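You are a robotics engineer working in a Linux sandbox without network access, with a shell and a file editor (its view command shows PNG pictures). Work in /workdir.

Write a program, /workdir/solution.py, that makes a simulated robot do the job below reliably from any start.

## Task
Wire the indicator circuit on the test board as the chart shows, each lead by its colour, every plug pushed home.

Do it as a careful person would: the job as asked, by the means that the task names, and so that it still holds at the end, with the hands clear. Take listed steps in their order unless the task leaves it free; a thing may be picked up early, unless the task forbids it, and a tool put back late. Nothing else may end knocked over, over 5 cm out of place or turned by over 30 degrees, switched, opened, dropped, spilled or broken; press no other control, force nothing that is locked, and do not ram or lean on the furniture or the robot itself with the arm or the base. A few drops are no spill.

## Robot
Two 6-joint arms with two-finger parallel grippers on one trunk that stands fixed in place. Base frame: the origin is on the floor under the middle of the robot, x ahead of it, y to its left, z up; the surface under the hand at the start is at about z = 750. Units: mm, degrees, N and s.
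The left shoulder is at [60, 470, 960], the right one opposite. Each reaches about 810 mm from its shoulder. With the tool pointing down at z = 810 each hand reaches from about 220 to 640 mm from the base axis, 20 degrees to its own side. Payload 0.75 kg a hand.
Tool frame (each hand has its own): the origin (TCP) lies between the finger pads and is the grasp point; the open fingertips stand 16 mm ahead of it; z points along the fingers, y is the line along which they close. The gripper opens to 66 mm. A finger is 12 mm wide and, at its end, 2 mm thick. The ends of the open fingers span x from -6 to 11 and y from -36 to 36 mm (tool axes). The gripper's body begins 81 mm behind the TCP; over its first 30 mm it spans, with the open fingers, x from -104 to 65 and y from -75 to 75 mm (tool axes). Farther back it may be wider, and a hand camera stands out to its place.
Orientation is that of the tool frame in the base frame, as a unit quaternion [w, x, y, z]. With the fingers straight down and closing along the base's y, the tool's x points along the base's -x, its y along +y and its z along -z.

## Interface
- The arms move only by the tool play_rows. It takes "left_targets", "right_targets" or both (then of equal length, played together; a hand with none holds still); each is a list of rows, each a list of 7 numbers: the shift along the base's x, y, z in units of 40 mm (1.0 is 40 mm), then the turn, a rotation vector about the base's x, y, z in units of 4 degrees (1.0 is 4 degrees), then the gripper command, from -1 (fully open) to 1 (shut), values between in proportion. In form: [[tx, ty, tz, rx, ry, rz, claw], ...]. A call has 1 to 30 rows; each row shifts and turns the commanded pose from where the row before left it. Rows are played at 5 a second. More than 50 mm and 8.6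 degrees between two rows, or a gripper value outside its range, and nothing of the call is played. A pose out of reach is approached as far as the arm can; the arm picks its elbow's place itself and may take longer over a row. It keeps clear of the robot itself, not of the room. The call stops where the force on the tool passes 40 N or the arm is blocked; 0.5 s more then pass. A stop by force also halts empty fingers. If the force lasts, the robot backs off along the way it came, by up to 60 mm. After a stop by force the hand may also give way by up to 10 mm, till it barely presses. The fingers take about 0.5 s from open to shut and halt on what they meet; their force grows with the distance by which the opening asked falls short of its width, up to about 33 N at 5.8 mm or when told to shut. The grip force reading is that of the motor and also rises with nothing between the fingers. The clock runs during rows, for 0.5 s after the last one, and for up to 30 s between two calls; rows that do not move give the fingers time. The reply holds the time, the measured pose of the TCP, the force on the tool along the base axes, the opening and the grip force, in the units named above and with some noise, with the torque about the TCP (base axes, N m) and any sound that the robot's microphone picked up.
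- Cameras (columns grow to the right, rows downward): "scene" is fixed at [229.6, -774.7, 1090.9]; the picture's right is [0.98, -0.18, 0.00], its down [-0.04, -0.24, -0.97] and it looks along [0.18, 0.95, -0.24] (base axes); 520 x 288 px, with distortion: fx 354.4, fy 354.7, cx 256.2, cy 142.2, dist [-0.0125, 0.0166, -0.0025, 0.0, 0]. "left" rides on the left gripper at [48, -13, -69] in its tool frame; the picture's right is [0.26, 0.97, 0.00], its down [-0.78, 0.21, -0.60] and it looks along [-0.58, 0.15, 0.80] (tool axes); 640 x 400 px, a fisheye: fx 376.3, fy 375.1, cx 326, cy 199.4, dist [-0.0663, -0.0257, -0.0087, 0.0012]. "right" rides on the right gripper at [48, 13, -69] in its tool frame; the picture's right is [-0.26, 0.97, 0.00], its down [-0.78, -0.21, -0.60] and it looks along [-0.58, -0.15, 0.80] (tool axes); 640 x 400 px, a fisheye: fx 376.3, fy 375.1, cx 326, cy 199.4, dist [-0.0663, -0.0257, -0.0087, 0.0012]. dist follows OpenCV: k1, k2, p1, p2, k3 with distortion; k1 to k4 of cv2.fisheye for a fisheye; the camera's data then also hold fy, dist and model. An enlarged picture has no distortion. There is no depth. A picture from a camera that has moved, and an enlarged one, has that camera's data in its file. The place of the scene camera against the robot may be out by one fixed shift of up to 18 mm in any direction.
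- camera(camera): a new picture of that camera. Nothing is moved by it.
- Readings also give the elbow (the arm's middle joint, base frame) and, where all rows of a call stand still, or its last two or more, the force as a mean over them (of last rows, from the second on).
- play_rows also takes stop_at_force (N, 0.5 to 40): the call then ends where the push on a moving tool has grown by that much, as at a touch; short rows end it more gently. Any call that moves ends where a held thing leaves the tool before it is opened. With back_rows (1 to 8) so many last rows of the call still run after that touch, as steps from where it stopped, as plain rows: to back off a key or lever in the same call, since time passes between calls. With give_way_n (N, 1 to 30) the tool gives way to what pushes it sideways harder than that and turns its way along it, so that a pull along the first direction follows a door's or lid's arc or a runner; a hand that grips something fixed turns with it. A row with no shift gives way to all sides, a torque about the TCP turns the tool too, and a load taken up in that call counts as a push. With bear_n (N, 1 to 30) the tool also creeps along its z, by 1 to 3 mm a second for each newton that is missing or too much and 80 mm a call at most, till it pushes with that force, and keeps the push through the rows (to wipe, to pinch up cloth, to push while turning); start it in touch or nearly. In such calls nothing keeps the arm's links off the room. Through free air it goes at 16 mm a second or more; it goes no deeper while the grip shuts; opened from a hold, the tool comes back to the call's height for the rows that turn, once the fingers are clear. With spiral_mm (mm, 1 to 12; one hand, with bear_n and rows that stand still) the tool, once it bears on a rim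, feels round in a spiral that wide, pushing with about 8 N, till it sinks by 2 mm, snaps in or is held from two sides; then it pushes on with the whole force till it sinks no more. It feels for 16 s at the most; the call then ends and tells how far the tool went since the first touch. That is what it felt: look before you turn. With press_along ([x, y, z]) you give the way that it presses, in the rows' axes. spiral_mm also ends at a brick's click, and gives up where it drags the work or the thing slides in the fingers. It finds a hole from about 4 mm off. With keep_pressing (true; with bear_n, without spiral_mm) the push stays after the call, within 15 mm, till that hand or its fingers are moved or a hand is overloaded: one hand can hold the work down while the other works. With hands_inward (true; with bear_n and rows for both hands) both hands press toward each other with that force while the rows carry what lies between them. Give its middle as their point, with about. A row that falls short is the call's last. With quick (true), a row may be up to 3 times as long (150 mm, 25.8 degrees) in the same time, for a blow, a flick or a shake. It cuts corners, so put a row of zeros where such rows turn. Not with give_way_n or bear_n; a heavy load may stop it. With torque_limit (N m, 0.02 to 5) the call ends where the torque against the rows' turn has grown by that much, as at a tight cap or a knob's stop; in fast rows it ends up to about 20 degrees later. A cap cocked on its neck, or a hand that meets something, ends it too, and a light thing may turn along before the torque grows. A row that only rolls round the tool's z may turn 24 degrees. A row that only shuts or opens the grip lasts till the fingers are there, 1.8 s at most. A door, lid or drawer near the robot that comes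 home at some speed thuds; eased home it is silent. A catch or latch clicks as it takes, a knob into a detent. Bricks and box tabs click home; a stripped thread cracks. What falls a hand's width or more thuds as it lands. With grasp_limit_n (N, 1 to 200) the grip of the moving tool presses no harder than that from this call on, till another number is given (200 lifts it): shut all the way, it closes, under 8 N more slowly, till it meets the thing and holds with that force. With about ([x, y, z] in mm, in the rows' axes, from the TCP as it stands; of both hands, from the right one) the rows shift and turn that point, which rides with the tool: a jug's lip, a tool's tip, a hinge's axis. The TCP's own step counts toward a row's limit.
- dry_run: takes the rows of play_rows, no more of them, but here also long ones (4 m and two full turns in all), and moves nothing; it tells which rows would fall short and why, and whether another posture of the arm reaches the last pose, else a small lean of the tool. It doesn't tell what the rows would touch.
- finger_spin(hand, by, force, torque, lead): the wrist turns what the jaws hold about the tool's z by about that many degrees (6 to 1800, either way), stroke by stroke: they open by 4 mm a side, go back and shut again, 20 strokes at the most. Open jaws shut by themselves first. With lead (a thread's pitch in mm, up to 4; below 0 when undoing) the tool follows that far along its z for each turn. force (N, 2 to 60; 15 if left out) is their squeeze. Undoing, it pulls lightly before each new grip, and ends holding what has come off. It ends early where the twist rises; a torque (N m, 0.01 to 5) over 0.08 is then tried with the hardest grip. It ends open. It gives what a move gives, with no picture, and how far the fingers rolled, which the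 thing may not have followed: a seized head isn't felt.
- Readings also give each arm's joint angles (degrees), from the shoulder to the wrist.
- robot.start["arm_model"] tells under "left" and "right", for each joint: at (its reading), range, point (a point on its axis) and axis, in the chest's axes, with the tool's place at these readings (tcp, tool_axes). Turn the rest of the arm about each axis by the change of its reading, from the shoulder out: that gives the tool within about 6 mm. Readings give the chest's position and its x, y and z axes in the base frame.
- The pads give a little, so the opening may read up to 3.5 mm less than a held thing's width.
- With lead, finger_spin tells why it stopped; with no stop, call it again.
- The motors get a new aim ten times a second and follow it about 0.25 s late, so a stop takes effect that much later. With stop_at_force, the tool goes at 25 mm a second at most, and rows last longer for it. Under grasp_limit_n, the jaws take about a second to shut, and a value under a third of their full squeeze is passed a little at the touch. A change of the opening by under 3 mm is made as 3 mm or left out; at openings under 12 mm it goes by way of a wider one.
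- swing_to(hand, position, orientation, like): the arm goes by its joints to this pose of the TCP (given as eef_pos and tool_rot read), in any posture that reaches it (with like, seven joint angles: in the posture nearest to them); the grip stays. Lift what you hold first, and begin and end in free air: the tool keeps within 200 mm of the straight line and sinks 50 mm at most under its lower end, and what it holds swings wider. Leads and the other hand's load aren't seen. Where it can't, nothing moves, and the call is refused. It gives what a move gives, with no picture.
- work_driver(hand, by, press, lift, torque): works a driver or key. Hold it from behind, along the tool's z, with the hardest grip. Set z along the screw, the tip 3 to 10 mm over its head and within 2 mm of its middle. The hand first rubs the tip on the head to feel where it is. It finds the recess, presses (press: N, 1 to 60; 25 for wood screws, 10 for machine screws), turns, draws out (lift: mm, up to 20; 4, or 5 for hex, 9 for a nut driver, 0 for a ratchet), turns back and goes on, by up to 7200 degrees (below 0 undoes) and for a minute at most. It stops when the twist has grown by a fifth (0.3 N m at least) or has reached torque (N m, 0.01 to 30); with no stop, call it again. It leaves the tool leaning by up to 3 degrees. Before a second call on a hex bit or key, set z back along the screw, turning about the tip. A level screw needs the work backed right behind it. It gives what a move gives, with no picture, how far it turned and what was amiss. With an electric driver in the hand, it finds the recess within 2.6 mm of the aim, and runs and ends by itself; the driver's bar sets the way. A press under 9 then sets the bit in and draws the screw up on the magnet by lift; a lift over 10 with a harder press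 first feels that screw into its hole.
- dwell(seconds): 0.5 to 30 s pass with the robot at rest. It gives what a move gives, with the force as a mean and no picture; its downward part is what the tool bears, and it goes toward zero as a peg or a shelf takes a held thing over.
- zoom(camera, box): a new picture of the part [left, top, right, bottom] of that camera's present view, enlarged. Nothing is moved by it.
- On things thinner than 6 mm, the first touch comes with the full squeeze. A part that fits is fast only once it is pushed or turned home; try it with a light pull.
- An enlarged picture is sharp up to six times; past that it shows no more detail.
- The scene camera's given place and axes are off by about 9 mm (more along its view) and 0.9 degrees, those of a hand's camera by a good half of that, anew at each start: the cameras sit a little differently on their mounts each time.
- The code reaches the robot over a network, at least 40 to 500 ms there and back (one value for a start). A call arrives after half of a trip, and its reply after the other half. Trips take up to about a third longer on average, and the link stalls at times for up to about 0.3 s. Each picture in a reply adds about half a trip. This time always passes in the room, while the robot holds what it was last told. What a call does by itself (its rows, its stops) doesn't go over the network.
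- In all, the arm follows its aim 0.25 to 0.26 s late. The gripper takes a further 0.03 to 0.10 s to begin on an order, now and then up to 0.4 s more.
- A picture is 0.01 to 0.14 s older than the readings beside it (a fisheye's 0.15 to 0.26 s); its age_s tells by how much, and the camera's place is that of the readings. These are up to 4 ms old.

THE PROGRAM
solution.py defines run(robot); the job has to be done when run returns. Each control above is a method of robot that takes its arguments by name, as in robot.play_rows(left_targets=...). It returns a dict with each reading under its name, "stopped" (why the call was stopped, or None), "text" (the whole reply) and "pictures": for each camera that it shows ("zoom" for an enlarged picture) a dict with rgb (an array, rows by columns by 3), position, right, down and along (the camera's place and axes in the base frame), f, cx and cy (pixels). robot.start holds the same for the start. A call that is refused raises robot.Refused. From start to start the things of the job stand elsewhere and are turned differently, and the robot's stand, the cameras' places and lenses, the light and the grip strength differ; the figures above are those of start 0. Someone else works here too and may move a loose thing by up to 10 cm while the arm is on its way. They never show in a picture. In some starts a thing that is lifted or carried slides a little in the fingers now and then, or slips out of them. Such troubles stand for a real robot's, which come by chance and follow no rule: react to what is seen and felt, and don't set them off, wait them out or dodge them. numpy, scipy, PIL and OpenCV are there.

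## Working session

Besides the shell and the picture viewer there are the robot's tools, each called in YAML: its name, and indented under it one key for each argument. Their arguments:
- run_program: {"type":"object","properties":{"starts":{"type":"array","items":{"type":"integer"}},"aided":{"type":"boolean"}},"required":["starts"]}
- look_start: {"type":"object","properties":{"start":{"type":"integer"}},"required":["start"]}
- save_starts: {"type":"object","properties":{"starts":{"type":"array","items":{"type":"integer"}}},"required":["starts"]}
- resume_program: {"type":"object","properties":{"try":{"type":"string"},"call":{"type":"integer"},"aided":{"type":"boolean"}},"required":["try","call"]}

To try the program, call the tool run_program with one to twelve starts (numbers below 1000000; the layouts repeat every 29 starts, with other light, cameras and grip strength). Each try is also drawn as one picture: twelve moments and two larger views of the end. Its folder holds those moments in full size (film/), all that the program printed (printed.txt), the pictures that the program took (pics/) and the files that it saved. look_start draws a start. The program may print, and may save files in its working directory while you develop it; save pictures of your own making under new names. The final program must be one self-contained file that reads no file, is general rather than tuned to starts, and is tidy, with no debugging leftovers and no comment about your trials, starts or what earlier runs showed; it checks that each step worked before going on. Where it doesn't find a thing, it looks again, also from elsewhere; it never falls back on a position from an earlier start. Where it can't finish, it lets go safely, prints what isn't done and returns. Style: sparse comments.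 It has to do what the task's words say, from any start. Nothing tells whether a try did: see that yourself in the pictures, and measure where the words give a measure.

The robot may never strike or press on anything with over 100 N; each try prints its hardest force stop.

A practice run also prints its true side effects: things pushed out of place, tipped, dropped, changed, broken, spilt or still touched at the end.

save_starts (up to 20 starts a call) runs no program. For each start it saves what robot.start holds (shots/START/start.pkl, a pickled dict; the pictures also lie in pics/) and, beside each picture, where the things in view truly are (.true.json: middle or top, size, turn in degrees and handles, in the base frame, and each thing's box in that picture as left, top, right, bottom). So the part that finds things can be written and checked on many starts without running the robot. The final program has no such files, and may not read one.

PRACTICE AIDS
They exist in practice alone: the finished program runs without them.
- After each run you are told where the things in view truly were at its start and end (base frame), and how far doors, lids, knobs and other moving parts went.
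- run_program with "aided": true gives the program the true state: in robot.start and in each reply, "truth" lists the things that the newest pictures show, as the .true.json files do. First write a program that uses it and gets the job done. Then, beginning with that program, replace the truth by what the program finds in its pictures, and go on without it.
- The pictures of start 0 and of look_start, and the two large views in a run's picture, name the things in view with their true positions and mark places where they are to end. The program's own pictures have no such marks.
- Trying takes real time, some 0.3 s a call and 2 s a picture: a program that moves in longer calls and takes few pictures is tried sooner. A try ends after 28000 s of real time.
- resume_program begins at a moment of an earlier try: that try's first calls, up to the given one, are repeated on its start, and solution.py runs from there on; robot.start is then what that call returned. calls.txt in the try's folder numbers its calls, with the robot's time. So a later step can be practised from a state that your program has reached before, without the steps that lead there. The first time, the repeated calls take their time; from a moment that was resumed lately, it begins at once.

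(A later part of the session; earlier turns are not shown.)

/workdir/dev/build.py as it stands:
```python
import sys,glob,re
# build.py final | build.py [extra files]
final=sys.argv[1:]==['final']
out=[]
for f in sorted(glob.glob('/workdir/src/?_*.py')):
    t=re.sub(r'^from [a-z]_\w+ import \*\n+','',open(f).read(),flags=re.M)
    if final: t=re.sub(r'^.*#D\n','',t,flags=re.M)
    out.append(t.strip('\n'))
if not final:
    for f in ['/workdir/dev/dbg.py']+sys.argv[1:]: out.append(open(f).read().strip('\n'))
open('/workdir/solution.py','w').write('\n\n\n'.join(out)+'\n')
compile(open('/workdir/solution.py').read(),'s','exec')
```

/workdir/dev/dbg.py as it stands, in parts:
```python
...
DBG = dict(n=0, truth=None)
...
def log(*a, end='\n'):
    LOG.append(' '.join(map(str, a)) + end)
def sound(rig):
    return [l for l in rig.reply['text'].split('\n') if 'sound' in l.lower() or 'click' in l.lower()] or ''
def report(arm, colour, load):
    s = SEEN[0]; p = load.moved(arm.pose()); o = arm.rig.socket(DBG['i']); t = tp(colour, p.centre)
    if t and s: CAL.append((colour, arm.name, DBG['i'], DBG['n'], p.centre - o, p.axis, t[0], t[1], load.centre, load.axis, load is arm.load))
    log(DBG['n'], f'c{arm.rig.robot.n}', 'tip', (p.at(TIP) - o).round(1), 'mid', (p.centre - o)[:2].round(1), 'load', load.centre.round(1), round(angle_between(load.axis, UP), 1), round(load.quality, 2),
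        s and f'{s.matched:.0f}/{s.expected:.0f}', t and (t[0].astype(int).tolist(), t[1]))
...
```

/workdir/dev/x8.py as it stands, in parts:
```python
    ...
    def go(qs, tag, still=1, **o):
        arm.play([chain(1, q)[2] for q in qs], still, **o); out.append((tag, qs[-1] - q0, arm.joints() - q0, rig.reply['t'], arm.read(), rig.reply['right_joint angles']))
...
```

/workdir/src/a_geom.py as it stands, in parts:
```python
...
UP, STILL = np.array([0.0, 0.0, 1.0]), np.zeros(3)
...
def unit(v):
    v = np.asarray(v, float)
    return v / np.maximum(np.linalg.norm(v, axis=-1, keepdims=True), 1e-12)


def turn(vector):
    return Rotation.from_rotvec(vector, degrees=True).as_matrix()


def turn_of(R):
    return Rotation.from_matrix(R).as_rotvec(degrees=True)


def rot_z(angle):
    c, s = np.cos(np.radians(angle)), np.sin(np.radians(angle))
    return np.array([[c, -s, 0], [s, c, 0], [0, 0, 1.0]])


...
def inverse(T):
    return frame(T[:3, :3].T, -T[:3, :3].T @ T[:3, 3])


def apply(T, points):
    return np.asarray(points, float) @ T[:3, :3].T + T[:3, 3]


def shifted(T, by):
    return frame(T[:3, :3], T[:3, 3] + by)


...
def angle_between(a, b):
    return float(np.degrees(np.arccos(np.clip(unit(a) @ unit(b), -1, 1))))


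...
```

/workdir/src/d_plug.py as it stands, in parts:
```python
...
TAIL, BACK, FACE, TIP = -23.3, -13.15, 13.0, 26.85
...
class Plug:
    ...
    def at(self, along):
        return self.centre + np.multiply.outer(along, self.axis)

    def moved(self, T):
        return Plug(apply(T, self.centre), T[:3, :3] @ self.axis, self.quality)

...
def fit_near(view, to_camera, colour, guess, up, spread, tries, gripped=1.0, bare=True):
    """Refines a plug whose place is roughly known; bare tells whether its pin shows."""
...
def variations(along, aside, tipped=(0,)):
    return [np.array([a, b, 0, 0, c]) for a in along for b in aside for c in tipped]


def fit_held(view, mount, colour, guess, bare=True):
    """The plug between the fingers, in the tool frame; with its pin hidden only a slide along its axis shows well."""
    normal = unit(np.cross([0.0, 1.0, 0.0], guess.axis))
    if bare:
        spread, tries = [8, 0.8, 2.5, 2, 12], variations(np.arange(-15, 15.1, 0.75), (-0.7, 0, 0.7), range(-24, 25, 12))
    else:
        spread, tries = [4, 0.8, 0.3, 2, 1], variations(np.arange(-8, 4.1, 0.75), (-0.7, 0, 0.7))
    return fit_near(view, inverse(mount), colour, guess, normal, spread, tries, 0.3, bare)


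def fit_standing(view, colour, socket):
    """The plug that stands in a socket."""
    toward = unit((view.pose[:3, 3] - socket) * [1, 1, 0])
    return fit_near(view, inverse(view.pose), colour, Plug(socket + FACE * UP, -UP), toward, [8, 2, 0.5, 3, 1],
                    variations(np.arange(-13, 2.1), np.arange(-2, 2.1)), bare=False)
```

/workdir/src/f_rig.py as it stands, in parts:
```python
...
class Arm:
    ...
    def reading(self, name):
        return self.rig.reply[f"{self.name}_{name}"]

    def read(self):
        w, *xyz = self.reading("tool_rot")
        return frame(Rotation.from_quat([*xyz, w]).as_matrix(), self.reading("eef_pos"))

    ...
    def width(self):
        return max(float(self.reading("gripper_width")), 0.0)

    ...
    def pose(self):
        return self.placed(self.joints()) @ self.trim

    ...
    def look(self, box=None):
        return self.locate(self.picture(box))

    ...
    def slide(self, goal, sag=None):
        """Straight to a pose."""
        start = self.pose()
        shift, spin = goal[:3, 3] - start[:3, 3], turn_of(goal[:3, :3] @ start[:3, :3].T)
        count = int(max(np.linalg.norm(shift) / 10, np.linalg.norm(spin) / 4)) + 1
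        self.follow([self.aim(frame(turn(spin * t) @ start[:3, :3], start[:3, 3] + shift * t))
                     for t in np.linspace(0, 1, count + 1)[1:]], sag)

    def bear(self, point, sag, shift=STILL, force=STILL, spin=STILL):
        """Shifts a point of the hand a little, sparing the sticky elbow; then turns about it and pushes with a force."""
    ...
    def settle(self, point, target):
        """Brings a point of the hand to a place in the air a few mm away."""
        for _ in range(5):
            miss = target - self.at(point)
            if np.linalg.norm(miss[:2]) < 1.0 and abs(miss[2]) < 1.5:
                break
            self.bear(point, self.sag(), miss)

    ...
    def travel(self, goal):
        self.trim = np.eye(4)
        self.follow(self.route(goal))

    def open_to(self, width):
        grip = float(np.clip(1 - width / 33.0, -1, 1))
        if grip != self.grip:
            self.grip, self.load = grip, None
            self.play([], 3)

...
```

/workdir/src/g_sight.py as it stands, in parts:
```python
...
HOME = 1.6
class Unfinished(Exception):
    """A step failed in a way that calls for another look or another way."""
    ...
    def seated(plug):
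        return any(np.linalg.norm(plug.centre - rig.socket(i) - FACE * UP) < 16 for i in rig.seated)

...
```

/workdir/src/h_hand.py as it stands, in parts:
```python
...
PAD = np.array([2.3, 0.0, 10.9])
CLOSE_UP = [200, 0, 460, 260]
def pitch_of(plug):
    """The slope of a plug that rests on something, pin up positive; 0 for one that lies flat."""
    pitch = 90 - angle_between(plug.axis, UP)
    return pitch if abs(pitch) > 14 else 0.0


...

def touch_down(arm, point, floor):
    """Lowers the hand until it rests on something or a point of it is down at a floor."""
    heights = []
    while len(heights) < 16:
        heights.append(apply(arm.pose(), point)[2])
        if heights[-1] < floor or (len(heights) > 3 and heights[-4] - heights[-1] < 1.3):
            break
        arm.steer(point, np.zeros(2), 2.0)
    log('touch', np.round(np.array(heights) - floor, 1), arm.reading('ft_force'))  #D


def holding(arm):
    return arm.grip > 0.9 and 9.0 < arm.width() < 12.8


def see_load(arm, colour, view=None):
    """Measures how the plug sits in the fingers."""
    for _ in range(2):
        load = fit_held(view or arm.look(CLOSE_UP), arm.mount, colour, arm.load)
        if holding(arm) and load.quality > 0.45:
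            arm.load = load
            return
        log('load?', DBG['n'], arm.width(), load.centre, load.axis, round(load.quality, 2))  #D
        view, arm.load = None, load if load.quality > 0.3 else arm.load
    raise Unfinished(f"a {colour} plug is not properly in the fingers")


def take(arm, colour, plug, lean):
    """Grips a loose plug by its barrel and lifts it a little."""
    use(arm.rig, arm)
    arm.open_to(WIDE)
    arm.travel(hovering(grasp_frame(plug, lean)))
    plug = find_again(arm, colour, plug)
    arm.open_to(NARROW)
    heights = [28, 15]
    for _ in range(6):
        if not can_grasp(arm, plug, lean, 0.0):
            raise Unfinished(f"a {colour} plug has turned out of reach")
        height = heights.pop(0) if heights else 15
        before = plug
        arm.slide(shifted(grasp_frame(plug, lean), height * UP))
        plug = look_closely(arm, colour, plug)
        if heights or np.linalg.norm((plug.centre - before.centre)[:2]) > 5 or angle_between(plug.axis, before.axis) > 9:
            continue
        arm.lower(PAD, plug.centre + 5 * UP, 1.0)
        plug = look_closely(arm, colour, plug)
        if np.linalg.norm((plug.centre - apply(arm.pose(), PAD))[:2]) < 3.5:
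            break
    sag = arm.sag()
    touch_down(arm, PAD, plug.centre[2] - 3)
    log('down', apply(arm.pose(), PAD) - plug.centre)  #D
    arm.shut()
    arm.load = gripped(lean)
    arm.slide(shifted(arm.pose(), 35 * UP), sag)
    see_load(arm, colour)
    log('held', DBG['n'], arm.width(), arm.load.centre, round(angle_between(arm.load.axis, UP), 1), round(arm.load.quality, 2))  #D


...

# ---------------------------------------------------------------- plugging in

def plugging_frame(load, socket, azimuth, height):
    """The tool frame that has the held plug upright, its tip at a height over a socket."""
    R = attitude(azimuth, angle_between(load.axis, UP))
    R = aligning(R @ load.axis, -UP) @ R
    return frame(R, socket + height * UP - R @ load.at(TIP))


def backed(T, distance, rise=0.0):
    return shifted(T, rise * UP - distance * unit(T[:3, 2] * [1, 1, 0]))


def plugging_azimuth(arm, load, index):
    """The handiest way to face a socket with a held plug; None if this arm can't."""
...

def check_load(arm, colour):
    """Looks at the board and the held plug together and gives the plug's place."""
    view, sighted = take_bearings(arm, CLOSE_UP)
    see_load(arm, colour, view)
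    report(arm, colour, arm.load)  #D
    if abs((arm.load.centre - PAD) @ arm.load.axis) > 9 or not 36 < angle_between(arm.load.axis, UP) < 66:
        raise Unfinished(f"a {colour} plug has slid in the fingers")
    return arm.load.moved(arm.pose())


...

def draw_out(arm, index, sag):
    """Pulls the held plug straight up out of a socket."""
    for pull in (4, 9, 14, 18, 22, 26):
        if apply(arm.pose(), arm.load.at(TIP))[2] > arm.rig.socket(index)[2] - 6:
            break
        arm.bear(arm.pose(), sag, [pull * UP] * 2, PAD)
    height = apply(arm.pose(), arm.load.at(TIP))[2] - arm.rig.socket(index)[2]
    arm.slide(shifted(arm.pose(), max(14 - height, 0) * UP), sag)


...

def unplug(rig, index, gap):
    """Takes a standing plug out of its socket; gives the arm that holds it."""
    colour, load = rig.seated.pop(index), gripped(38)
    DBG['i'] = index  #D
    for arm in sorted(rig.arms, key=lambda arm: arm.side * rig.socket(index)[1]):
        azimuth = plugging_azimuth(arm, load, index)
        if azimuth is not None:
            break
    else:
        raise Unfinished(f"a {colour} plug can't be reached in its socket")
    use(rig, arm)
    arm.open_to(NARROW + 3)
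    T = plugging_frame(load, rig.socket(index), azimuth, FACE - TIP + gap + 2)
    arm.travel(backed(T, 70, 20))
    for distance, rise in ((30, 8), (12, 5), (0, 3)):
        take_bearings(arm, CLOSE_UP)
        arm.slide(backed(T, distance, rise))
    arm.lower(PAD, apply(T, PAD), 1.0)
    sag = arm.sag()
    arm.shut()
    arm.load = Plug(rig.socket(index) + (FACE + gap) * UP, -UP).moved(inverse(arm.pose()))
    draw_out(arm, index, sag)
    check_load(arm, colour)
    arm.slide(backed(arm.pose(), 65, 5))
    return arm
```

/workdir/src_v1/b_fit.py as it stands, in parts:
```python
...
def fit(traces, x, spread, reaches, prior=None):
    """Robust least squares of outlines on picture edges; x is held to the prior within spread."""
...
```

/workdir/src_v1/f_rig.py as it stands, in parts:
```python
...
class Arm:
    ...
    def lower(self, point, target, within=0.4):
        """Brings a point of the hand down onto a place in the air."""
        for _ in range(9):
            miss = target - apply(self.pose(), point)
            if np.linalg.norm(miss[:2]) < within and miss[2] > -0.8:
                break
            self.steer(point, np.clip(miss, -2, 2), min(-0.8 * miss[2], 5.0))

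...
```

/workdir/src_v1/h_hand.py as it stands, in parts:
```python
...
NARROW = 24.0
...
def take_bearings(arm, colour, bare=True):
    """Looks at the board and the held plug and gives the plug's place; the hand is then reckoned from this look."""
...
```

```bash
cd /workdir && python3 - <<'EOF'
p='src/d_plug.py'; s=open(p).read()
a=s.index("def fit_held("); b=s.index("def fit_standing(")
s=s[:a]+'''def fit_held(view, mount, colour, guess, anchored=False, bare=True):
    """The plug between the fingers, in the tool frame; an anchored one may only have slid along its axis."""
    normal = unit(np.cross([0.0, 1.0, 0.0], guess.axis))
    if anchored:
        spread, tries = [4, 0.8, 0.15, 2, 0.4], variations(np.arange(-8, 4.1, 0.75), (-0.7, 0, 0.7))
    else:
        spread, tries = [8, 0.8, 2.5, 2, 12], variations(np.arange(-15, 15.1, 0.75), (-0.7, 0, 0.7), range(-24, 25, 12))
    return fit_near(view, inverse(mount), colour, guess, normal, spread, tries, 0.3, bare)


'''+s[b:]
open(p,'w').write(s)

p='src/h_hand.py'; s=open(p).read()
s=s.replace("return pitch if abs(pitch) > 14 else 0.0","return pitch if abs(pitch) > 9 else 0.0")
a=s.index("def touch_down("); b=s.index("def holding(")
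s=s[:a]+'''def touch_down(arm, point, floor):
    """Lowers the hand until it rests on something or a point of it is down at a floor; gives the arm's sag."""
    start, sag = arm.at(point), arm.sag()
    heights = [start[2]]
    while len(heights) < 12 and heights[-1] > floor and not (len(heights) > 2 and heights[-3] - heights[-1] < 1.0):
        arm.bear(point, sag, (start - arm.at(point)) * [1, 1, 0] - 1.5 * UP, -0.5 * UP)
        heights.append(arm.at(point)[2])
    log('touch', np.round(np.array(heights) - floor, 1), arm.reading('ft_force'))  #D
    return sag


'''+s[b:]
a=s.index("def see_load("); b=s.index("def take(")
s=s[:a]+'''def see_load(arm, colour, view=None, known=False):
    """Measures how the plug sits in the fingers; a known seat is given up only for a clearly better fit."""
    for _ in range(2):
        view = view or arm.look(CLOSE_UP)
        load = fit_held(view, arm.mount, colour, arm.load)
        if known:
            kept = fit_held(view, arm.mount, colour, arm.load, anchored=True)
            log('   free', load.centre.round(1), round(angle_between(load.axis, UP), 1), round(load.quality, 2), 'kept', round(kept.quality, 2))  #D
            load = kept if kept.quality > load.quality - 0.15 else load
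        if holding(arm) and load.quality > 0.45:
            arm.load = load
            return
        log('load?', DBG['n'], arm.width(), load.centre, load.axis, round(load.quality, 2))  #D
        view, arm.load = None, load if load.quality > 0.3 else arm.load
    raise Unfinished(f"a {colour} plug is not properly in the fingers")


'''+s[b:]
s=s.replace("arm.lower(PAD, plug.centre + 5 * UP, 1.0)","arm.settle(PAD, plug.centre + 7 * UP)")
s=s.replace('''        if np.linalg.norm((plug.centre - apply(arm.pose(), PAD))[:2]) < 3.5:
            break
    sag = arm.sag()
    touch_down(arm, PAD, plug.centre[2] - 3)
    log('down', apply(arm.pose(), PAD) - plug.centre)  #D
''','''        if np.linalg.norm((plug.centre - arm.at(PAD))[:2]) < 3.5:
            break
    sag = touch_down(arm, PAD, plug.centre[2] - 3)
    log('down', arm.at(PAD) - plug.centre)  #D
''')
s=s.replace('''    sag = arm.sag()
    touch_down(arm, arm.load.centre, place.centre[2] - 2)
''','''    sag = touch_down(arm, arm.load.centre, place.centre[2] - 2)
''')
a=s.index("def check_load("); b=s.index("def unplug(")
s=s[:a]+'''def check_load(arm, colour, known=True):
    """Looks at the board and the held plug together and gives the plug's place."""
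    view, sighted = take_bearings(arm, CLOSE_UP)
    see_load(arm, colour, view, known)
    report(arm, colour, arm.load)  #D
    if abs((arm.load.centre - PAD) @ arm.load.axis) > 9 or not 34 < angle_between(arm.load.axis, UP) < 72:
        raise Unfinished(f"a {colour} plug has slid in the fingers")
    return arm.load.moved(arm.pose())


def gap_of(arm, index):
    """How far the held plug's barrel is from a socket, by the readings."""
    return arm.at(arm.load.at(FACE))[2] - arm.rig.socket(index)[2]


def seen_gap(arm, colour, index):
    """The same from a look, which shows whether the plug has slid under the push."""
    log('   read gap', round(gap_of(arm, index), 1))  #D
    arm.load = fit_held(take_bearings(arm, CLOSE_UP)[0], arm.mount, colour, arm.load, anchored=True, bare=False)
    report(arm, colour, arm.load)  #D
    if not holding(arm):
        raise Unfinished(f"a {colour} plug has slipped from the fingers")
    return gap_of(arm, index)


def line_up(arm, colour, index, azimuth):
    """Brings the pin's tip a little over a socket, the plug upright."""
    for height in (12, 9, 9):
        arm.slide(plugging_frame(arm.load, arm.rig.socket(index), azimuth, height))
        plug = check_load(arm, colour)
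        miss = plug.at(TIP) - arm.rig.socket(index)
        if np.linalg.norm(miss[:2]) < 4 and 5 < miss[2] < 16 and angle_between(plug.axis, -UP) < 2:
            break


def find_hole(arm, index, azimuth):
    """Dabs the pin down on and round a socket's place till it sinks in; gives the arm's sag, or None."""
    socket, tip, sag = arm.rig.socket(index), arm.load.at(TIP), arm.sag()
    for height in (6, 3.5):
        arm.bear(tip, sag, socket + height * UP - arm.at(tip))
        sag = (sag + arm.sag()) / 2
    for spot in socket + DABS @ rot_z(azimuth).T:
        if arm.at(tip)[2] < socket[2] + 1:
            arm.bear(tip, sag, spot + 2 * UP - arm.at(tip))
        trace = [arm.at(tip) - socket]  #D
        arm.bear(tip, sag, spot - 0.5 * UP - arm.at(tip), -2 * UP)
        for _ in range(4):
            before = arm.at(tip)[2]
            trace.append(arm.at(tip) - socket)  #D
            if before < socket[2] - 4:
                log('   hole', *[t.round(1) for t in trace])  #D
                return sag
            arm.bear(tip, sag, force=-5 * UP)
            if arm.at(tip)[2] > min(before - 0.6, socket[2] - 1.5):
                break
        log('   dab', *[t.round(1) for t in trace], (arm.at(tip) - socket).round(1))  #D
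    return None


def press_home(arm, colour, index, azimuth, sag):
    """Pushes the plug down, rocking it ever farther while it binds, till its barrel rests on the socket."""
    upright = plugging_frame(arm.load, STILL, azimuth, 0)[:3, :3]
    ahead, aside = rot_z(azimuth).T[:2]
    best, stalls, looks = np.zeros(2), 0, 0
    gap = gap_of(arm, index)
    for _ in range(40):
        tilt = np.clip(best + ROCKING[stalls], -7, 7)
        lean = tilt[0] * ahead + tilt[1] * aside
        force = 0.5 * lean - (8 if gap > 8.5 and not stalls else min(14 + stalls, 19)) * UP
        spin = turn_of(turn(np.cross(UP, lean)) @ upright @ arm.pose()[:3, :3].T)
        arm.bear(arm.load.at(TIP - 3), sag, force=force, spin=spin)
        before, gap = gap, gap_of(arm, index)
        log('   press', tilt, round(-force[2]), 'gap', round(gap, 1), (arm.at(arm.load.at(TIP)) - arm.rig.socket(index))[:2].round(1), turn_of(arm.pose()[:3, :3] @ upright.T).round(1), arm.reading('ft_force'), sound(arm.rig))  #D
        best, stalls = (tilt, 0) if gap < before - 0.7 else (best, stalls + 1)
        if gap < HOME and stalls or gap < -1 or stalls == len(ROCKING):
            gap, looks, stalls = seen_gap(arm, colour, index), looks + 1, 0
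            if gap < HOME or looks == 4:
                break
    arm.bear(PAD, sag)
    return gap < HOME


def draw_out(arm, index, sag):
    """Pulls the held plug straight up out of a socket."""
    for pull in range(4, 27, 2):
        if gap_of(arm, index) > 8:
            break
        arm.bear(arm.load.at(TIP - 3), sag, force=pull * UP)
    arm.slide(shifted(arm.pose(), max(26 - gap_of(arm, index), 0) * UP), sag)


def plug_in(arm, colour, index):
    """Brings the held plug in from the front, under any leads that arch there, pushes it home and lets go."""
    rig = arm.rig
    azimuth = plugging_azimuth(arm, arm.load, index)
    if azimuth is None:
        raise Unfinished(f"a {colour} plug sits awkwardly in the fingers")
    DBG['i'] = index  #D
    arm.travel(backed(plugging_frame(arm.load, rig.socket(index), azimuth, 16), 65))
    for _ in range(4):
        check_load(arm, colour, known=False)
        line_up(arm, colour, index, azimuth)
        free = arm.sag()
        sag = find_hole(arm, index, azimuth)
        if sag is not None and press_home(arm, colour, index, azimuth, sag):
            rig.seated[index] = colour
            arm.open_to(NARROW + 3)
            arm.slide(backed(arm.pose(), 75, 25))
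            return
        log('!! again', sag is not None)  #D
        draw_out(arm, index, free)
        arm.slide(backed(plugging_frame(arm.load, rig.socket(index), azimuth, 16), 50))
    raise Unfinished(f"a {colour} plug would not go into its socket")


'''+s[b:]
s=s.replace("arm.lower(PAD, apply(T, PAD), 1.0)","arm.settle(PAD, apply(T, PAD))")
s=s.replace("    draw_out(arm, index, sag)\n    check_load(arm, colour)\n    arm.slide(backed(arm.pose(), 65, 5))","    draw_out(arm, index, sag)\n    check_load(arm, colour, known=False)\n    arm.slide(backed(arm.pose(), 65, 5))")
s=s.replace('''# ---------------------------------------------------------------- plugging in
''','''# ---------------------------------------------------------------- plugging in

# Where to feel for a socket, along and across the camera's line of sight; along it the pin's place is less sure.
DABS = 1.5 * np.array([[0, 0, 0], [1, 0, 0], [-1, 0, 0], [0, 1, 0], [0, -1, 0], [2, 0, 0], [-2, 0, 0],
                       [1, 1, 0], [-1, -1, 0], [1, -1, 0], [-1, 1, 0]])
# Tilts, ahead and aside, to try on a pin that binds.
ROCKING = np.array([[0, 0], [2, 0], [-2, 0], [0, 2], [0, -2], [4, 1], [-4, -1], [2, -2], [-2, 2], [6, 0], [-6, 0]])

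''')
open(p,'w').write(s)
EOF
python3 dev/build.py && echo ok
```

```text
ok
```

run_program:
  starts: [0,1,2,3,4,5]
  aided: true

```text
start 0: the program ran to its end; ended at 1214 s after 764 calls; force stops 0; side effects: none; picture: runs/030_start0/film.png
truly, at the start (base frame, mm): red lead middle [376.0, -19.0, 753.0]; red plug middle [369.0, 161.0, 756.0], turned 7.0 degrees; red plug middle [354.0, -197.0, 756.0], turned -10.0 degrees; yellow lead middle [274.0, -49.0, 753.0]; yellow plug middle [256.0, 130.0, 756.0], turned 8.0 degrees; yellow plug middle [262.0, -228.0, 756.0], turned -7.0 degrees; blue lead middle [423.0, 84.0, 753.0]; blue plug middle [377.0, 258.0, 756.0], turned 17.0 degrees; blue plug middle [440.0, -95.0, 756.0], turned 2.0 degrees; green lead middle [337.0, 10.0, 753.0]; green plug middle [336.0, 190.0, 756.0], turned 4.0 degrees; green plug middle [308.0, -167.0, 756.0], turned -11.0 degrees
truly, at the end (base frame, mm): red lead middle [519.0, 55.0, 884.0]; red plug middle [523.0, 162.0, 804.0], turned 40.0 degrees; red plug middle [523.0, -62.0, 804.0], turned 7.0 degrees; yellow lead middle [524.0, -168.0, 892.0]; yellow plug middle [523.0, -110.0, 804.0], turned 17.0 degrees; yellow plug middle [523.0, -174.0, 804.0], turned -42.0 degrees; blue lead middle [531.0, -80.0, 833.0]; blue plug middle [523.0, -222.0, 804.0], turned 76.0 degrees; blue plug middle [523.0, 50.0, 804.0], turned -1.0 degrees; green lead middle [509.0, 72.0, 895.0]; green plug middle [523.0, 114.0, 804.0], turned 56.0 degrees; green plug middle [523.0, 2.0, 804.0], turned 14.0 degrees
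truly, parts that move: rear wheel turns from 0 (shut) to 360 (open) degrees: 0 at the start, 0 to 0 on the way, 0 at the end
seated 8 troubles 7 relays 1 calls 764

start 1: the program ran to its end; ended at 2497 s after 1476 calls; force stops 0; side effects: none; picture: runs/030_start1/film.png
truly, at the start (base frame, mm): red lead middle [390.0, 57.0, 753.0]; red plug middle [377.0, 237.0, 756.0], turned 11.0 degrees; red plug middle [373.0, -121.0, 756.0], turned -8.0 degrees; yellow lead middle [343.0, 132.0, 753.0]; yellow plug middle [368.0, 311.0, 756.0], turned -5.0 degrees; yellow plug middle [290.0, -39.0, 756.0], turned -22.0 degrees; blue lead middle [441.0, -25.0, 753.0]; blue plug middle [416.0, 153.0, 756.0], turned 11.0 degrees; blue plug middle [436.0, -205.0, 756.0], turned -6.0 degrees; green lead middle [331.0, -25.0, 754.0]; green plug middle [301.0, 154.0, 756.0], turned 5.0 degrees; green plug middle [289.0, -204.0, 756.0], turned -3.0 degrees
truly, at the end (base frame, mm): red lead middle [494.0, 108.0, 801.0]; red plug middle [523.0, 212.0, 804.0], turned -20.0 degrees; red plug middle [384.0, -9.0, 756.0], turned 113.0 degrees; yellow lead middle [529.0, -133.0, 862.0]; yellow plug middle [523.0, -60.0, 804.0], turned 52.0 degrees; yellow plug middle [523.0, -124.0, 804.0], turned -164.0 degrees; blue lead middle [510.0, -34.0, 859.0]; blue plug middle [523.0, 100.0, 804.0], turned 74.0 degrees; blue plug middle [523.0, -172.0, 804.0], turned 16.0 degrees; green lead middle [522.0, 162.0, 845.0]; green plug middle [523.0, 52.0, 804.0], turned 15.0 degrees; green plug middle [523.0, 164.0, 804.0], turned -1.0 degrees
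truly, parts that move: rear wheel turns from 0 (shut) to 360 (open) degrees: 0 at the start, 0 to 0 on the way, 0 at the end
Not done: red in socket 5 (counted from the left)
seated 7 troubles 9 relays 20 calls 1476

start 2: the program ran to its end; ended at 5251 s after 2823 calls; force stops 0; side effects: none; picture: runs/030_start2/film.png
truly, at the start (base frame, mm): red lead middle [462.0, 187.0, 753.0]; red plug middle [481.0, 375.0, 756.0], turned -9.0 degrees; red plug middle [400.0, 26.0, 756.0], turned -20.0 degrees; yellow lead middle [276.0, 63.0, 753.0]; yellow plug middle [266.0, 242.0, 756.0], turned 6.0 degrees; yellow plug middle [257.0, -116.0, 756.0], turned -9.0 degrees; blue lead middle [398.0, 96.0, 753.0]; blue plug middle [379.0, 275.0, 756.0], turned 9.0 degrees; blue plug middle [387.0, -83.0, 756.0], turned -7.0 degrees; green lead middle [350.0, 131.0, 753.0]; green plug middle [335.0, 309.0, 756.0], turned 9.0 degrees; green plug middle [336.0, -49.0, 756.0], turned -7.0 degrees
truly, at the end (base frame, mm): red lead middle [535.0, 129.0, 850.0]; red plug middle [523.0, 262.0, 804.0], turned -18.0 degrees; red plug middle [523.0, 38.0, 804.0], turned -108.0 degrees; yellow lead middle [475.0, -146.0, 746.0]; yellow plug middle [568.0, -32.0, 771.0], turned 117.0 degrees; yellow plug middle [446.0, -221.0, 619.0], turned 95.0 degrees; blue lead middle [454.0, -17.0, 773.0]; blue plug middle [415.0, -195.0, 756.0], turned 140.0 degrees; blue plug middle [477.0, 158.0, 768.0], turned -177.0 degrees; green lead middle [489.0, 153.0, 830.0]; green plug middle [523.0, 214.0, 804.0], turned 21.0 degrees; green plug middle [523.0, 102.0, 804.0], turned 5.0 degrees
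truly, parts that move: rear wheel turns from 0 (shut) to 360 (open) degrees: 0 at the start, 0 to 0 on the way, 0 at the end
Not done: yellow in socket 6, yellow in socket 7, blue in socket 3, blue in socket 8 (counted from the left)
seated 4 troubles 14 relays 14 calls 2823

start 3: the program ran to its end; ended at 961 s after 515 calls; force stops 0; side effects: none; picture: runs/030_start3/film.png
truly, at the start (base frame, mm): red lead middle [416.0, 104.0, 754.0]; red plug middle [408.0, 281.0, 756.0], turned 1.0 degrees; red plug middle [392.0, -71.0, 757.0], turned 23.0 degrees; yellow lead middle [307.0, 114.0, 753.0]; yellow plug middle [298.0, 294.0, 756.0], turned 5.0 degrees; yellow plug middle [286.0, -64.0, 756.0], turned -10.0 degrees; blue lead middle [421.0, 69.0, 753.0]; blue plug middle [377.0, 241.0, 756.0], turned 11.0 degrees; blue plug middle [434.0, -108.0, 756.0], turned 5.0 degrees; green lead middle [394.0, -31.0, 753.0]; green plug middle [359.0, 141.0, 756.0], turned 14.0 degrees; green plug middle [373.0, -205.0, 756.0], turned -7.0 degrees
truly, at the end (base frame, mm): red lead middle [526.0, 88.0, 882.0]; red plug middle [523.0, 212.0, 804.0], turned -10.0 degrees; red plug middle [523.0, -12.0, 804.0], turned -51.0 degrees; yellow lead middle [520.0, -114.0, 893.0]; yellow plug middle [523.0, -60.0, 804.0], turned -2.0 degrees; yellow plug middle [523.0, -124.0, 804.0], turned -17.0 degrees; blue lead middle [532.0, -38.0, 863.0]; blue plug middle [523.0, 100.0, 804.0], turned -3.0 degrees; blue plug middle [523.0, -172.0, 804.0], turned -53.0 degrees; green lead middle [531.0, 142.0, 884.0]; green plug middle [523.0, 164.0, 804.0], turned 5.0 degrees; green plug middle [523.0, 52.0, 804.0], turned 12.0 degrees
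seated 8 troubles 2 relays 2 calls 515

start 4: the program ran to its end; ended at 1913 s after 981 calls; force stops 0; side effects: none; picture: runs/030_start4/film.png
truly, at the start (base frame, mm): red lead middle [401.0, -7.0, 753.0]; red plug middle [386.0, 172.0, 756.0], turned 9.0 degrees; red plug middle [386.0, -186.0, 756.0], turned -7.0 degrees; yellow lead middle [298.0, -75.0, 753.0]; yellow plug middle [288.0, 105.0, 756.0], turned 6.0 degrees; yellow plug middle [292.0, -253.0, 756.0], turned -5.0 degrees; blue lead middle [452.0, -73.0, 753.0]; blue plug middle [429.0, 106.0, 756.0], turned 10.0 degrees; blue plug middle [446.0, -252.0, 756.0], turned -6.0 degrees; green lead middle [323.0, 18.0, 753.0]; green plug middle [288.0, 193.0, 756.0], turned 16.0 degrees; green plug middle [329.0, -162.0, 756.0], turned 0.0 degrees
truly, at the end (base frame, mm): red lead middle [520.0, 53.0, 830.0]; red plug middle [523.0, 162.0, 804.0], turned 13.0 degrees; red plug middle [523.0, -62.0, 804.0], turned 15.0 degrees; yellow lead middle [346.0, -77.0, 753.0]; yellow plug middle [385.0, 101.0, 756.0], turned 12.0 degrees; yellow plug middle [299.0, -255.0, 756.0], turned -12.0 degrees; blue lead middle [472.0, 12.0, 790.0]; blue plug middle [358.0, -104.0, 756.0], turned -43.0 degrees; blue plug middle [523.0, 50.0, 804.0], turned 6.0 degrees; green lead middle [488.0, 56.0, 820.0]; green plug middle [523.0, 2.0, 804.0], turned -15.0 degrees; green plug middle [523.0, 114.0, 804.0], turned -3.0 degrees
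Not done: yellow in socket 6, yellow in socket 7, blue in socket 8 (counted from the left)
seated 5 troubles 8 relays 17 calls 981

start 5: the program ran to its end; ended at 3249 s after 1856 calls; force stops 0; side effects: none; picture: runs/030_start5/film.png
truly, at the start (base frame, mm): red lead middle [454.0, 7.0, 754.0]; red plug middle [453.0, 190.0, 756.0], turned 2.0 degrees; red plug middle [456.0, -168.0, 756.0], turned 0.0 degrees; yellow lead middle [344.0, -8.0, 753.0]; yellow plug middle [374.0, 168.0, 756.0], turned -6.0 degrees; yellow plug middle [287.0, -178.0, 756.0], turned -20.0 degrees; blue lead middle [433.0, -79.0, 753.0]; blue plug middle [469.0, 95.0, 756.0], turned -4.0 degrees; blue plug middle [402.0, -256.0, 756.0], turned -17.0 degrees; green lead middle [342.0, -18.0, 754.0]; green plug middle [299.0, 160.0, 756.0], turned -177.0 degrees; green plug middle [357.0, -197.0, 756.0], turned -177.0 degrees
truly, at the end (base frame, mm): red lead middle [526.0, 29.0, 868.0]; red plug middle [523.0, 162.0, 804.0], turned -38.0 degrees; red plug middle [523.0, -62.0, 804.0], turned -24.0 degrees; yellow lead middle [493.0, -122.0, 808.0]; yellow plug middle [523.0, -110.0, 804.0], turned -49.0 degrees; yellow plug middle [523.0, -174.0, 804.0], turned -51.0 degrees; blue lead middle [407.0, -12.0, 756.0]; blue plug middle [412.0, -26.0, 757.0], turned 102.0 degrees; blue plug middle [456.0, -86.0, 756.0], turned 123.0 degrees; green lead middle [493.0, -50.0, 823.0]; green plug middle [523.0, 2.0, 804.0], turned -90.0 degrees; green plug middle [447.0, 12.0, 767.0], turned -158.0 degrees
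truly, parts that move: rear wheel turns from 0 (shut) to 360 (open) degrees: 0 at the start, 0 to 0 on the way, 0 at the end
Not done: green in socket 2, blue in socket 3, blue in socket 8 (counted from the left)
seated 5 troubles 16 relays 22 calls 1856
```

```bash
cd /workdir && for s in 0 1 3 4; do echo "--- $s"; grep -E '^(==|!!|load\?)' runs/030_start$s/log.txt | cut -c1-150; done
```

```text
--- 0
== blue [445. -91. 757.] -79 2 left 38 8.2 30
== relay blue [380. 262. 758.] 134 left 20 [294. -80. 756.] -151 4.2 91
== blue [296. -76. 754.] -138 7 right 35 1.9 124
== red [ 358. -190.  746.] -93 4 right 38 0.3 166
!! again False
!! again False
!! again False
!! again False
!! red a red plug would not go into its socket 342
== put down red right [ 421. -204.  756.] -83 344
== red [ 421. -201.  752.] -99 4 right 38 0.3 362
== red [367. 164. 754.] 127 0 left 38 0.2 401
== green [ 313. -161.  755.] -96 3 right 38 0.3 452
== green [337. 193. 759.] 137 1 left 38 0.2 500
== yellow [257. 126. 746.] 93 5 right 38 0.3 554
!! again False
!! yellow a yellow plug has slid in the fingers 621
== put down yellow right [396. 121. 756.] 69 623
== yellow [393. 121. 751.] 93 5 right 38 0.3 643
== yellow [ 290. -258.  749.] -158 6 right 38 0.2 688
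--- 1
== blue [ 435. -198.  753.] -87 7 right 38 8.7 34
== relay blue [433. 102. 758.] 106 left 10 [364.  24. 756.] 130 5.6 75
== relay blue [359.  25. 758.] 153 right 20 [364.  24. 756.] 130 4.6 104
== relay blue [362.  23. 759.] 156 right 20 [365.  24. 756.] 130 4.6 136
== relay blue [364.  26. 760.] 153 right 20 [365.  24. 756.] 130 4.6 165
load? 49 0.0 [ 2.26 -0.   10.89] [ 0.93 -0.    0.36] 0.13
load? 50 0.0 [ 2.29  0.   10.9 ] [ 0.94 -0.    0.35] 0.13
!! blue a blue plug is not properly in the fingers 184
== red [ 372. -118.  745.] -90 4 left 38 0.2 188
!! again False
load? 61 10.8 [-0.56  1.16 10.6 ] [ 0.8 -0.   0.6] 0.33
load? 62 10.8 [-0.39  1.47 10.59] [ 0.83 -0.01  0.55] 0.37
!! red a red plug is not properly in the fingers 252
== put down red left [ 392. -127.  756.] -87 254
== red [390. 219. 748.] 73 0 left 38 8.9 271
== relay red [419. -43. 753.] -148 right 0 [391. -26. 756.] -119 1.5 315
== relay red [389. -27. 755.] -162 right 0 [391. -26. 756.] -119 1.2 346
== relay red [393. -32. 753.] -158 right 0 [391. -26. 756.] -119 1.2 381
== relay red [393. -26. 752.] -157 right 0 [391. -27. 756.] -119 1.2 411
== yellow [288. -33. 752.] -103 5 left 38 7.3 438
load? 107 10.9 [-1.11 -0.15 10.95] [ 0.76 -0.02  0.65] 0.43
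!! again True
!! again True
load? 132 11.0 [-7.54  0.11  9.28] [0.87 0.02 0.49] 0.2
load? 133 11.0 [-7.53  0.1   9.21] [0.88 0.02 0.48] 0.19
!! yellow a yellow plug is not properly in the fingers 614
== put down yellow left [ 292. -128.  756.] -109 616
== yellow [387. 174. 746.] 58 5 left 38 0.3 632
== yellow [ 282. -127.  751.] -107 6 right 38 0.2 699
== green [ 289. -193.  747.] -92 3 left 38 0.3 741
!! green a green plug is no longer where it was 746
== green [446.  44. 756.] 98 3 right 38 8.3 766
== unplug green 826
== put down green left [289. 323. 756.] 136 851
== green [461.   2. 753.] -59 1 left 38 0.3 895
== green [319. 309. 757.] 150 3 left 38 0.1 940
== relay red [393. -27. 752.] -155 right 0 [392. -27. 756.] -119 1.1 982
== relay red [394. -28. 753.] -158 right 0 [392. -27. 756.] -119 1.1 1016
== relay red [395. -25. 753.] -162 right 0 [392. -27. 756.] -119 1.1 1047
== relay red [391. -27. 751.] -161 right 0 [392. -27. 756.] -119 1.1 1080
== relay red [392. -25. 751.] -160 right 0 [392. -27. 756.] -119 1.1 1118
== relay red [393. -25. 753.] -160 right 0 [392. -27. 756.] -119 1.1 1149
== blue [400.  27. 755.] 105 2 right 38 2.2 1176
load? 287 10.7 [ 0.47 -0.23  9.13] [0.81 0.02 0.58] 0.26
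load? 288 10.7 [ 0.42 -0.24  9.29] [0.82 0.02 0.58] 0.26
!! blue a blue plug is not properly in the fingers 1194
== put down blue right [317. -27. 756.] 146 1195
== blue [294.  -1. 758.] 147 2 right 38 2.2 1208
!! blue a blue plug has turned out of reach 1215
== blue [292.  -1. 758.] 145 2 right 38 2.2 1222
== relay red [374.  -7. 751.] -168 left 10 [391.  -2. 756.] -122 0.5 1266
== relay red [387.  -3. 749.] -160 left 10 [391.  -2. 756.] -122 0.4 1300
== relay red [386.  -6. 751.] -159 left 10 [391.  -2. 756.] -122 0.4 1328
== relay red [387.  -8. 750.] -159 left 10 [391.  -2. 756.] -122 0.4 1361
== relay red [389.  -8. 748.] -160 left 10 [391.  -2. 756.] -122 0.4 1391
== relay red [384.  -4. 749.] -163 left 10 [391.  -2. 756.] -122 0.4 1418
--- 3
== blue [373. 235. 757.] 100 2 left 38 8.4 28
== relay blue [ 429. -119.  758.] -127 right 20 [ 309. -108.  756.] -136 3.5 70
== blue [ 310. -104.  757.] -141 7 right 38 0.1 103
== red [405. 281. 746.] 87 0 left 38 0.5 142
== red [389. -72. 746.] -96 4 left 38 0.2 195
== green [ 369. -206.  752.] -94 3 right 38 2.4 241
== green [360. 155. 760.] 174 1 left 32 3.8 285
!! green a green plug has turned out of reach 289
== green [361. 156. 761.] 174 1 left 32 3.8 295
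!! green a green plug has turned out of reach 298
== relay green [360. 156. 761.] 175 left 20 [312. 192. 756.] 146 13.0 304
== green [311. 190. 762.] 158 1 left 38 0.2 335
== yellow [291. 293. 748.] 90 5 left 38 2.1 385
== yellow [277. -87. 753.] 163 6 right 38 0.1 428
--- 4
== blue [ 440. -248.  751.] -86 2 right 38 6.4 30
== relay blue [404. 171. 757.] 113 left 20 [283. -78. 756.] -151 3.5 75
== relay blue [306. -57. 756.] -138 right 20 [283. -78. 756.] -151 1.1 107
== relay blue [302. -63. 757.] -138 right 20 [283. -78. 756.] -151 1.0 141
== relay blue [302. -60. 755.] -137 right 20 [283. -78. 756.] -151 1.0 171
== relay blue [302. -61. 759.] -137 right 20 [283. -78. 756.] -151 1.0 205
== relay blue [301. -61. 754.] -138 right 20 [283. -78. 756.] -151 1.0 236
== red [ 380. -180.  747.] -90 4 right 38 0.3 265
== red [374. 173. 756.] 111 0 left 38 0.1 304
== green [ 322. -157.  752.] -84 1 left 38 0.3 347
== green [281. 202. 759.] 139 3 left 38 0.2 410
== yellow [279. 106. 754.] 92 5 right 38 0.3 449
== yellow [ 294. -268.  760.] -154 6 right 38 0.2 497
!! yellow a yellow plug is no longer where it was 500
== yellow [ 294. -268.  758.] -155 6 right 38 0.2 506
!! yellow a yellow plug is no longer where it was 509
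== relay yellow [ 294. -268.  760.] -154 right 20 [ 309. -254.  756.] -145 12.6 515
== relay yellow [ 310. -256.  761.] -166 right 20 [ 309. -254.  756.] -145 12.4 548
!! yellow a yellow plug is no longer where it was 550
== relay yellow [ 310. -256.  761.] -166 right 20 [ 309. -254.  756.] -145 18.4 560
!! yellow a yellow plug is no longer where it was 562
== unplug yellow 572
== put down yellow right [409.  96. 756.] 74 596
== relay blue [356.  47. 761.] -171 right -10 [ 309. -104.  756.] -144 2.1 618
!! blue a blue plug has turned out of reach 621
== relay blue [357.  47. 761.] -170 right -10 [ 309. -104.  756.] -144 8.1 629
!! blue a blue plug has turned out of reach 636
== relay blue [356.  47. 760.] -170 right -10 [ 308. -104.  756.] -144 14.1 643
== relay blue [353. -82. 752.] -125 right 20 [ 334. -129.  756.] -136 0.9 677
== relay blue [362. -93. 758.] -126 right 20 [ 334. -129.  756.] -136 0.9 709
== relay blue [358. -99. 756.] -125 right 20 [ 334. -129.  756.] -136 0.8 740
== relay blue [ 356. -101.  755.] -126 right 20 [ 333. -129.  756.] -136 0.8 773
load? 184 10.4 [ 1.2   0.2  12.92] [0.92 0.   0.4 ] 0.39
load? 185 10.4 [ 0.81  0.27 14.24] [0.92 0.01 0.39] 0.42
!! blue a blue plug is not properly in the fingers 791
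== put down blue right [ 333. -129.  756.] -136 792
== relay yellow [401.  64. 760.] 134 left 10 [408.  96. 756.] 74 0.7 809
== yellow [407.  94. 749.] 106 5 right 38 0.3 842
== unplug yellow 884
== put down yellow right [383.  96. 756.] 76 909
== yellow [381.  96. 752.] 101 5 right 38 0.3 925
load? 221 10.4 [-0.56  0.04  8.55] [ 0.83 -0.03  0.56] 0.29
load? 222 10.4 [-0.64 -0.03  8.79] [ 0.83 -0.03  0.56] 0.32
!! yellow a yellow plug is not properly in the fingers 944
== put down yellow right [383.  96. 756.] 76 945
```

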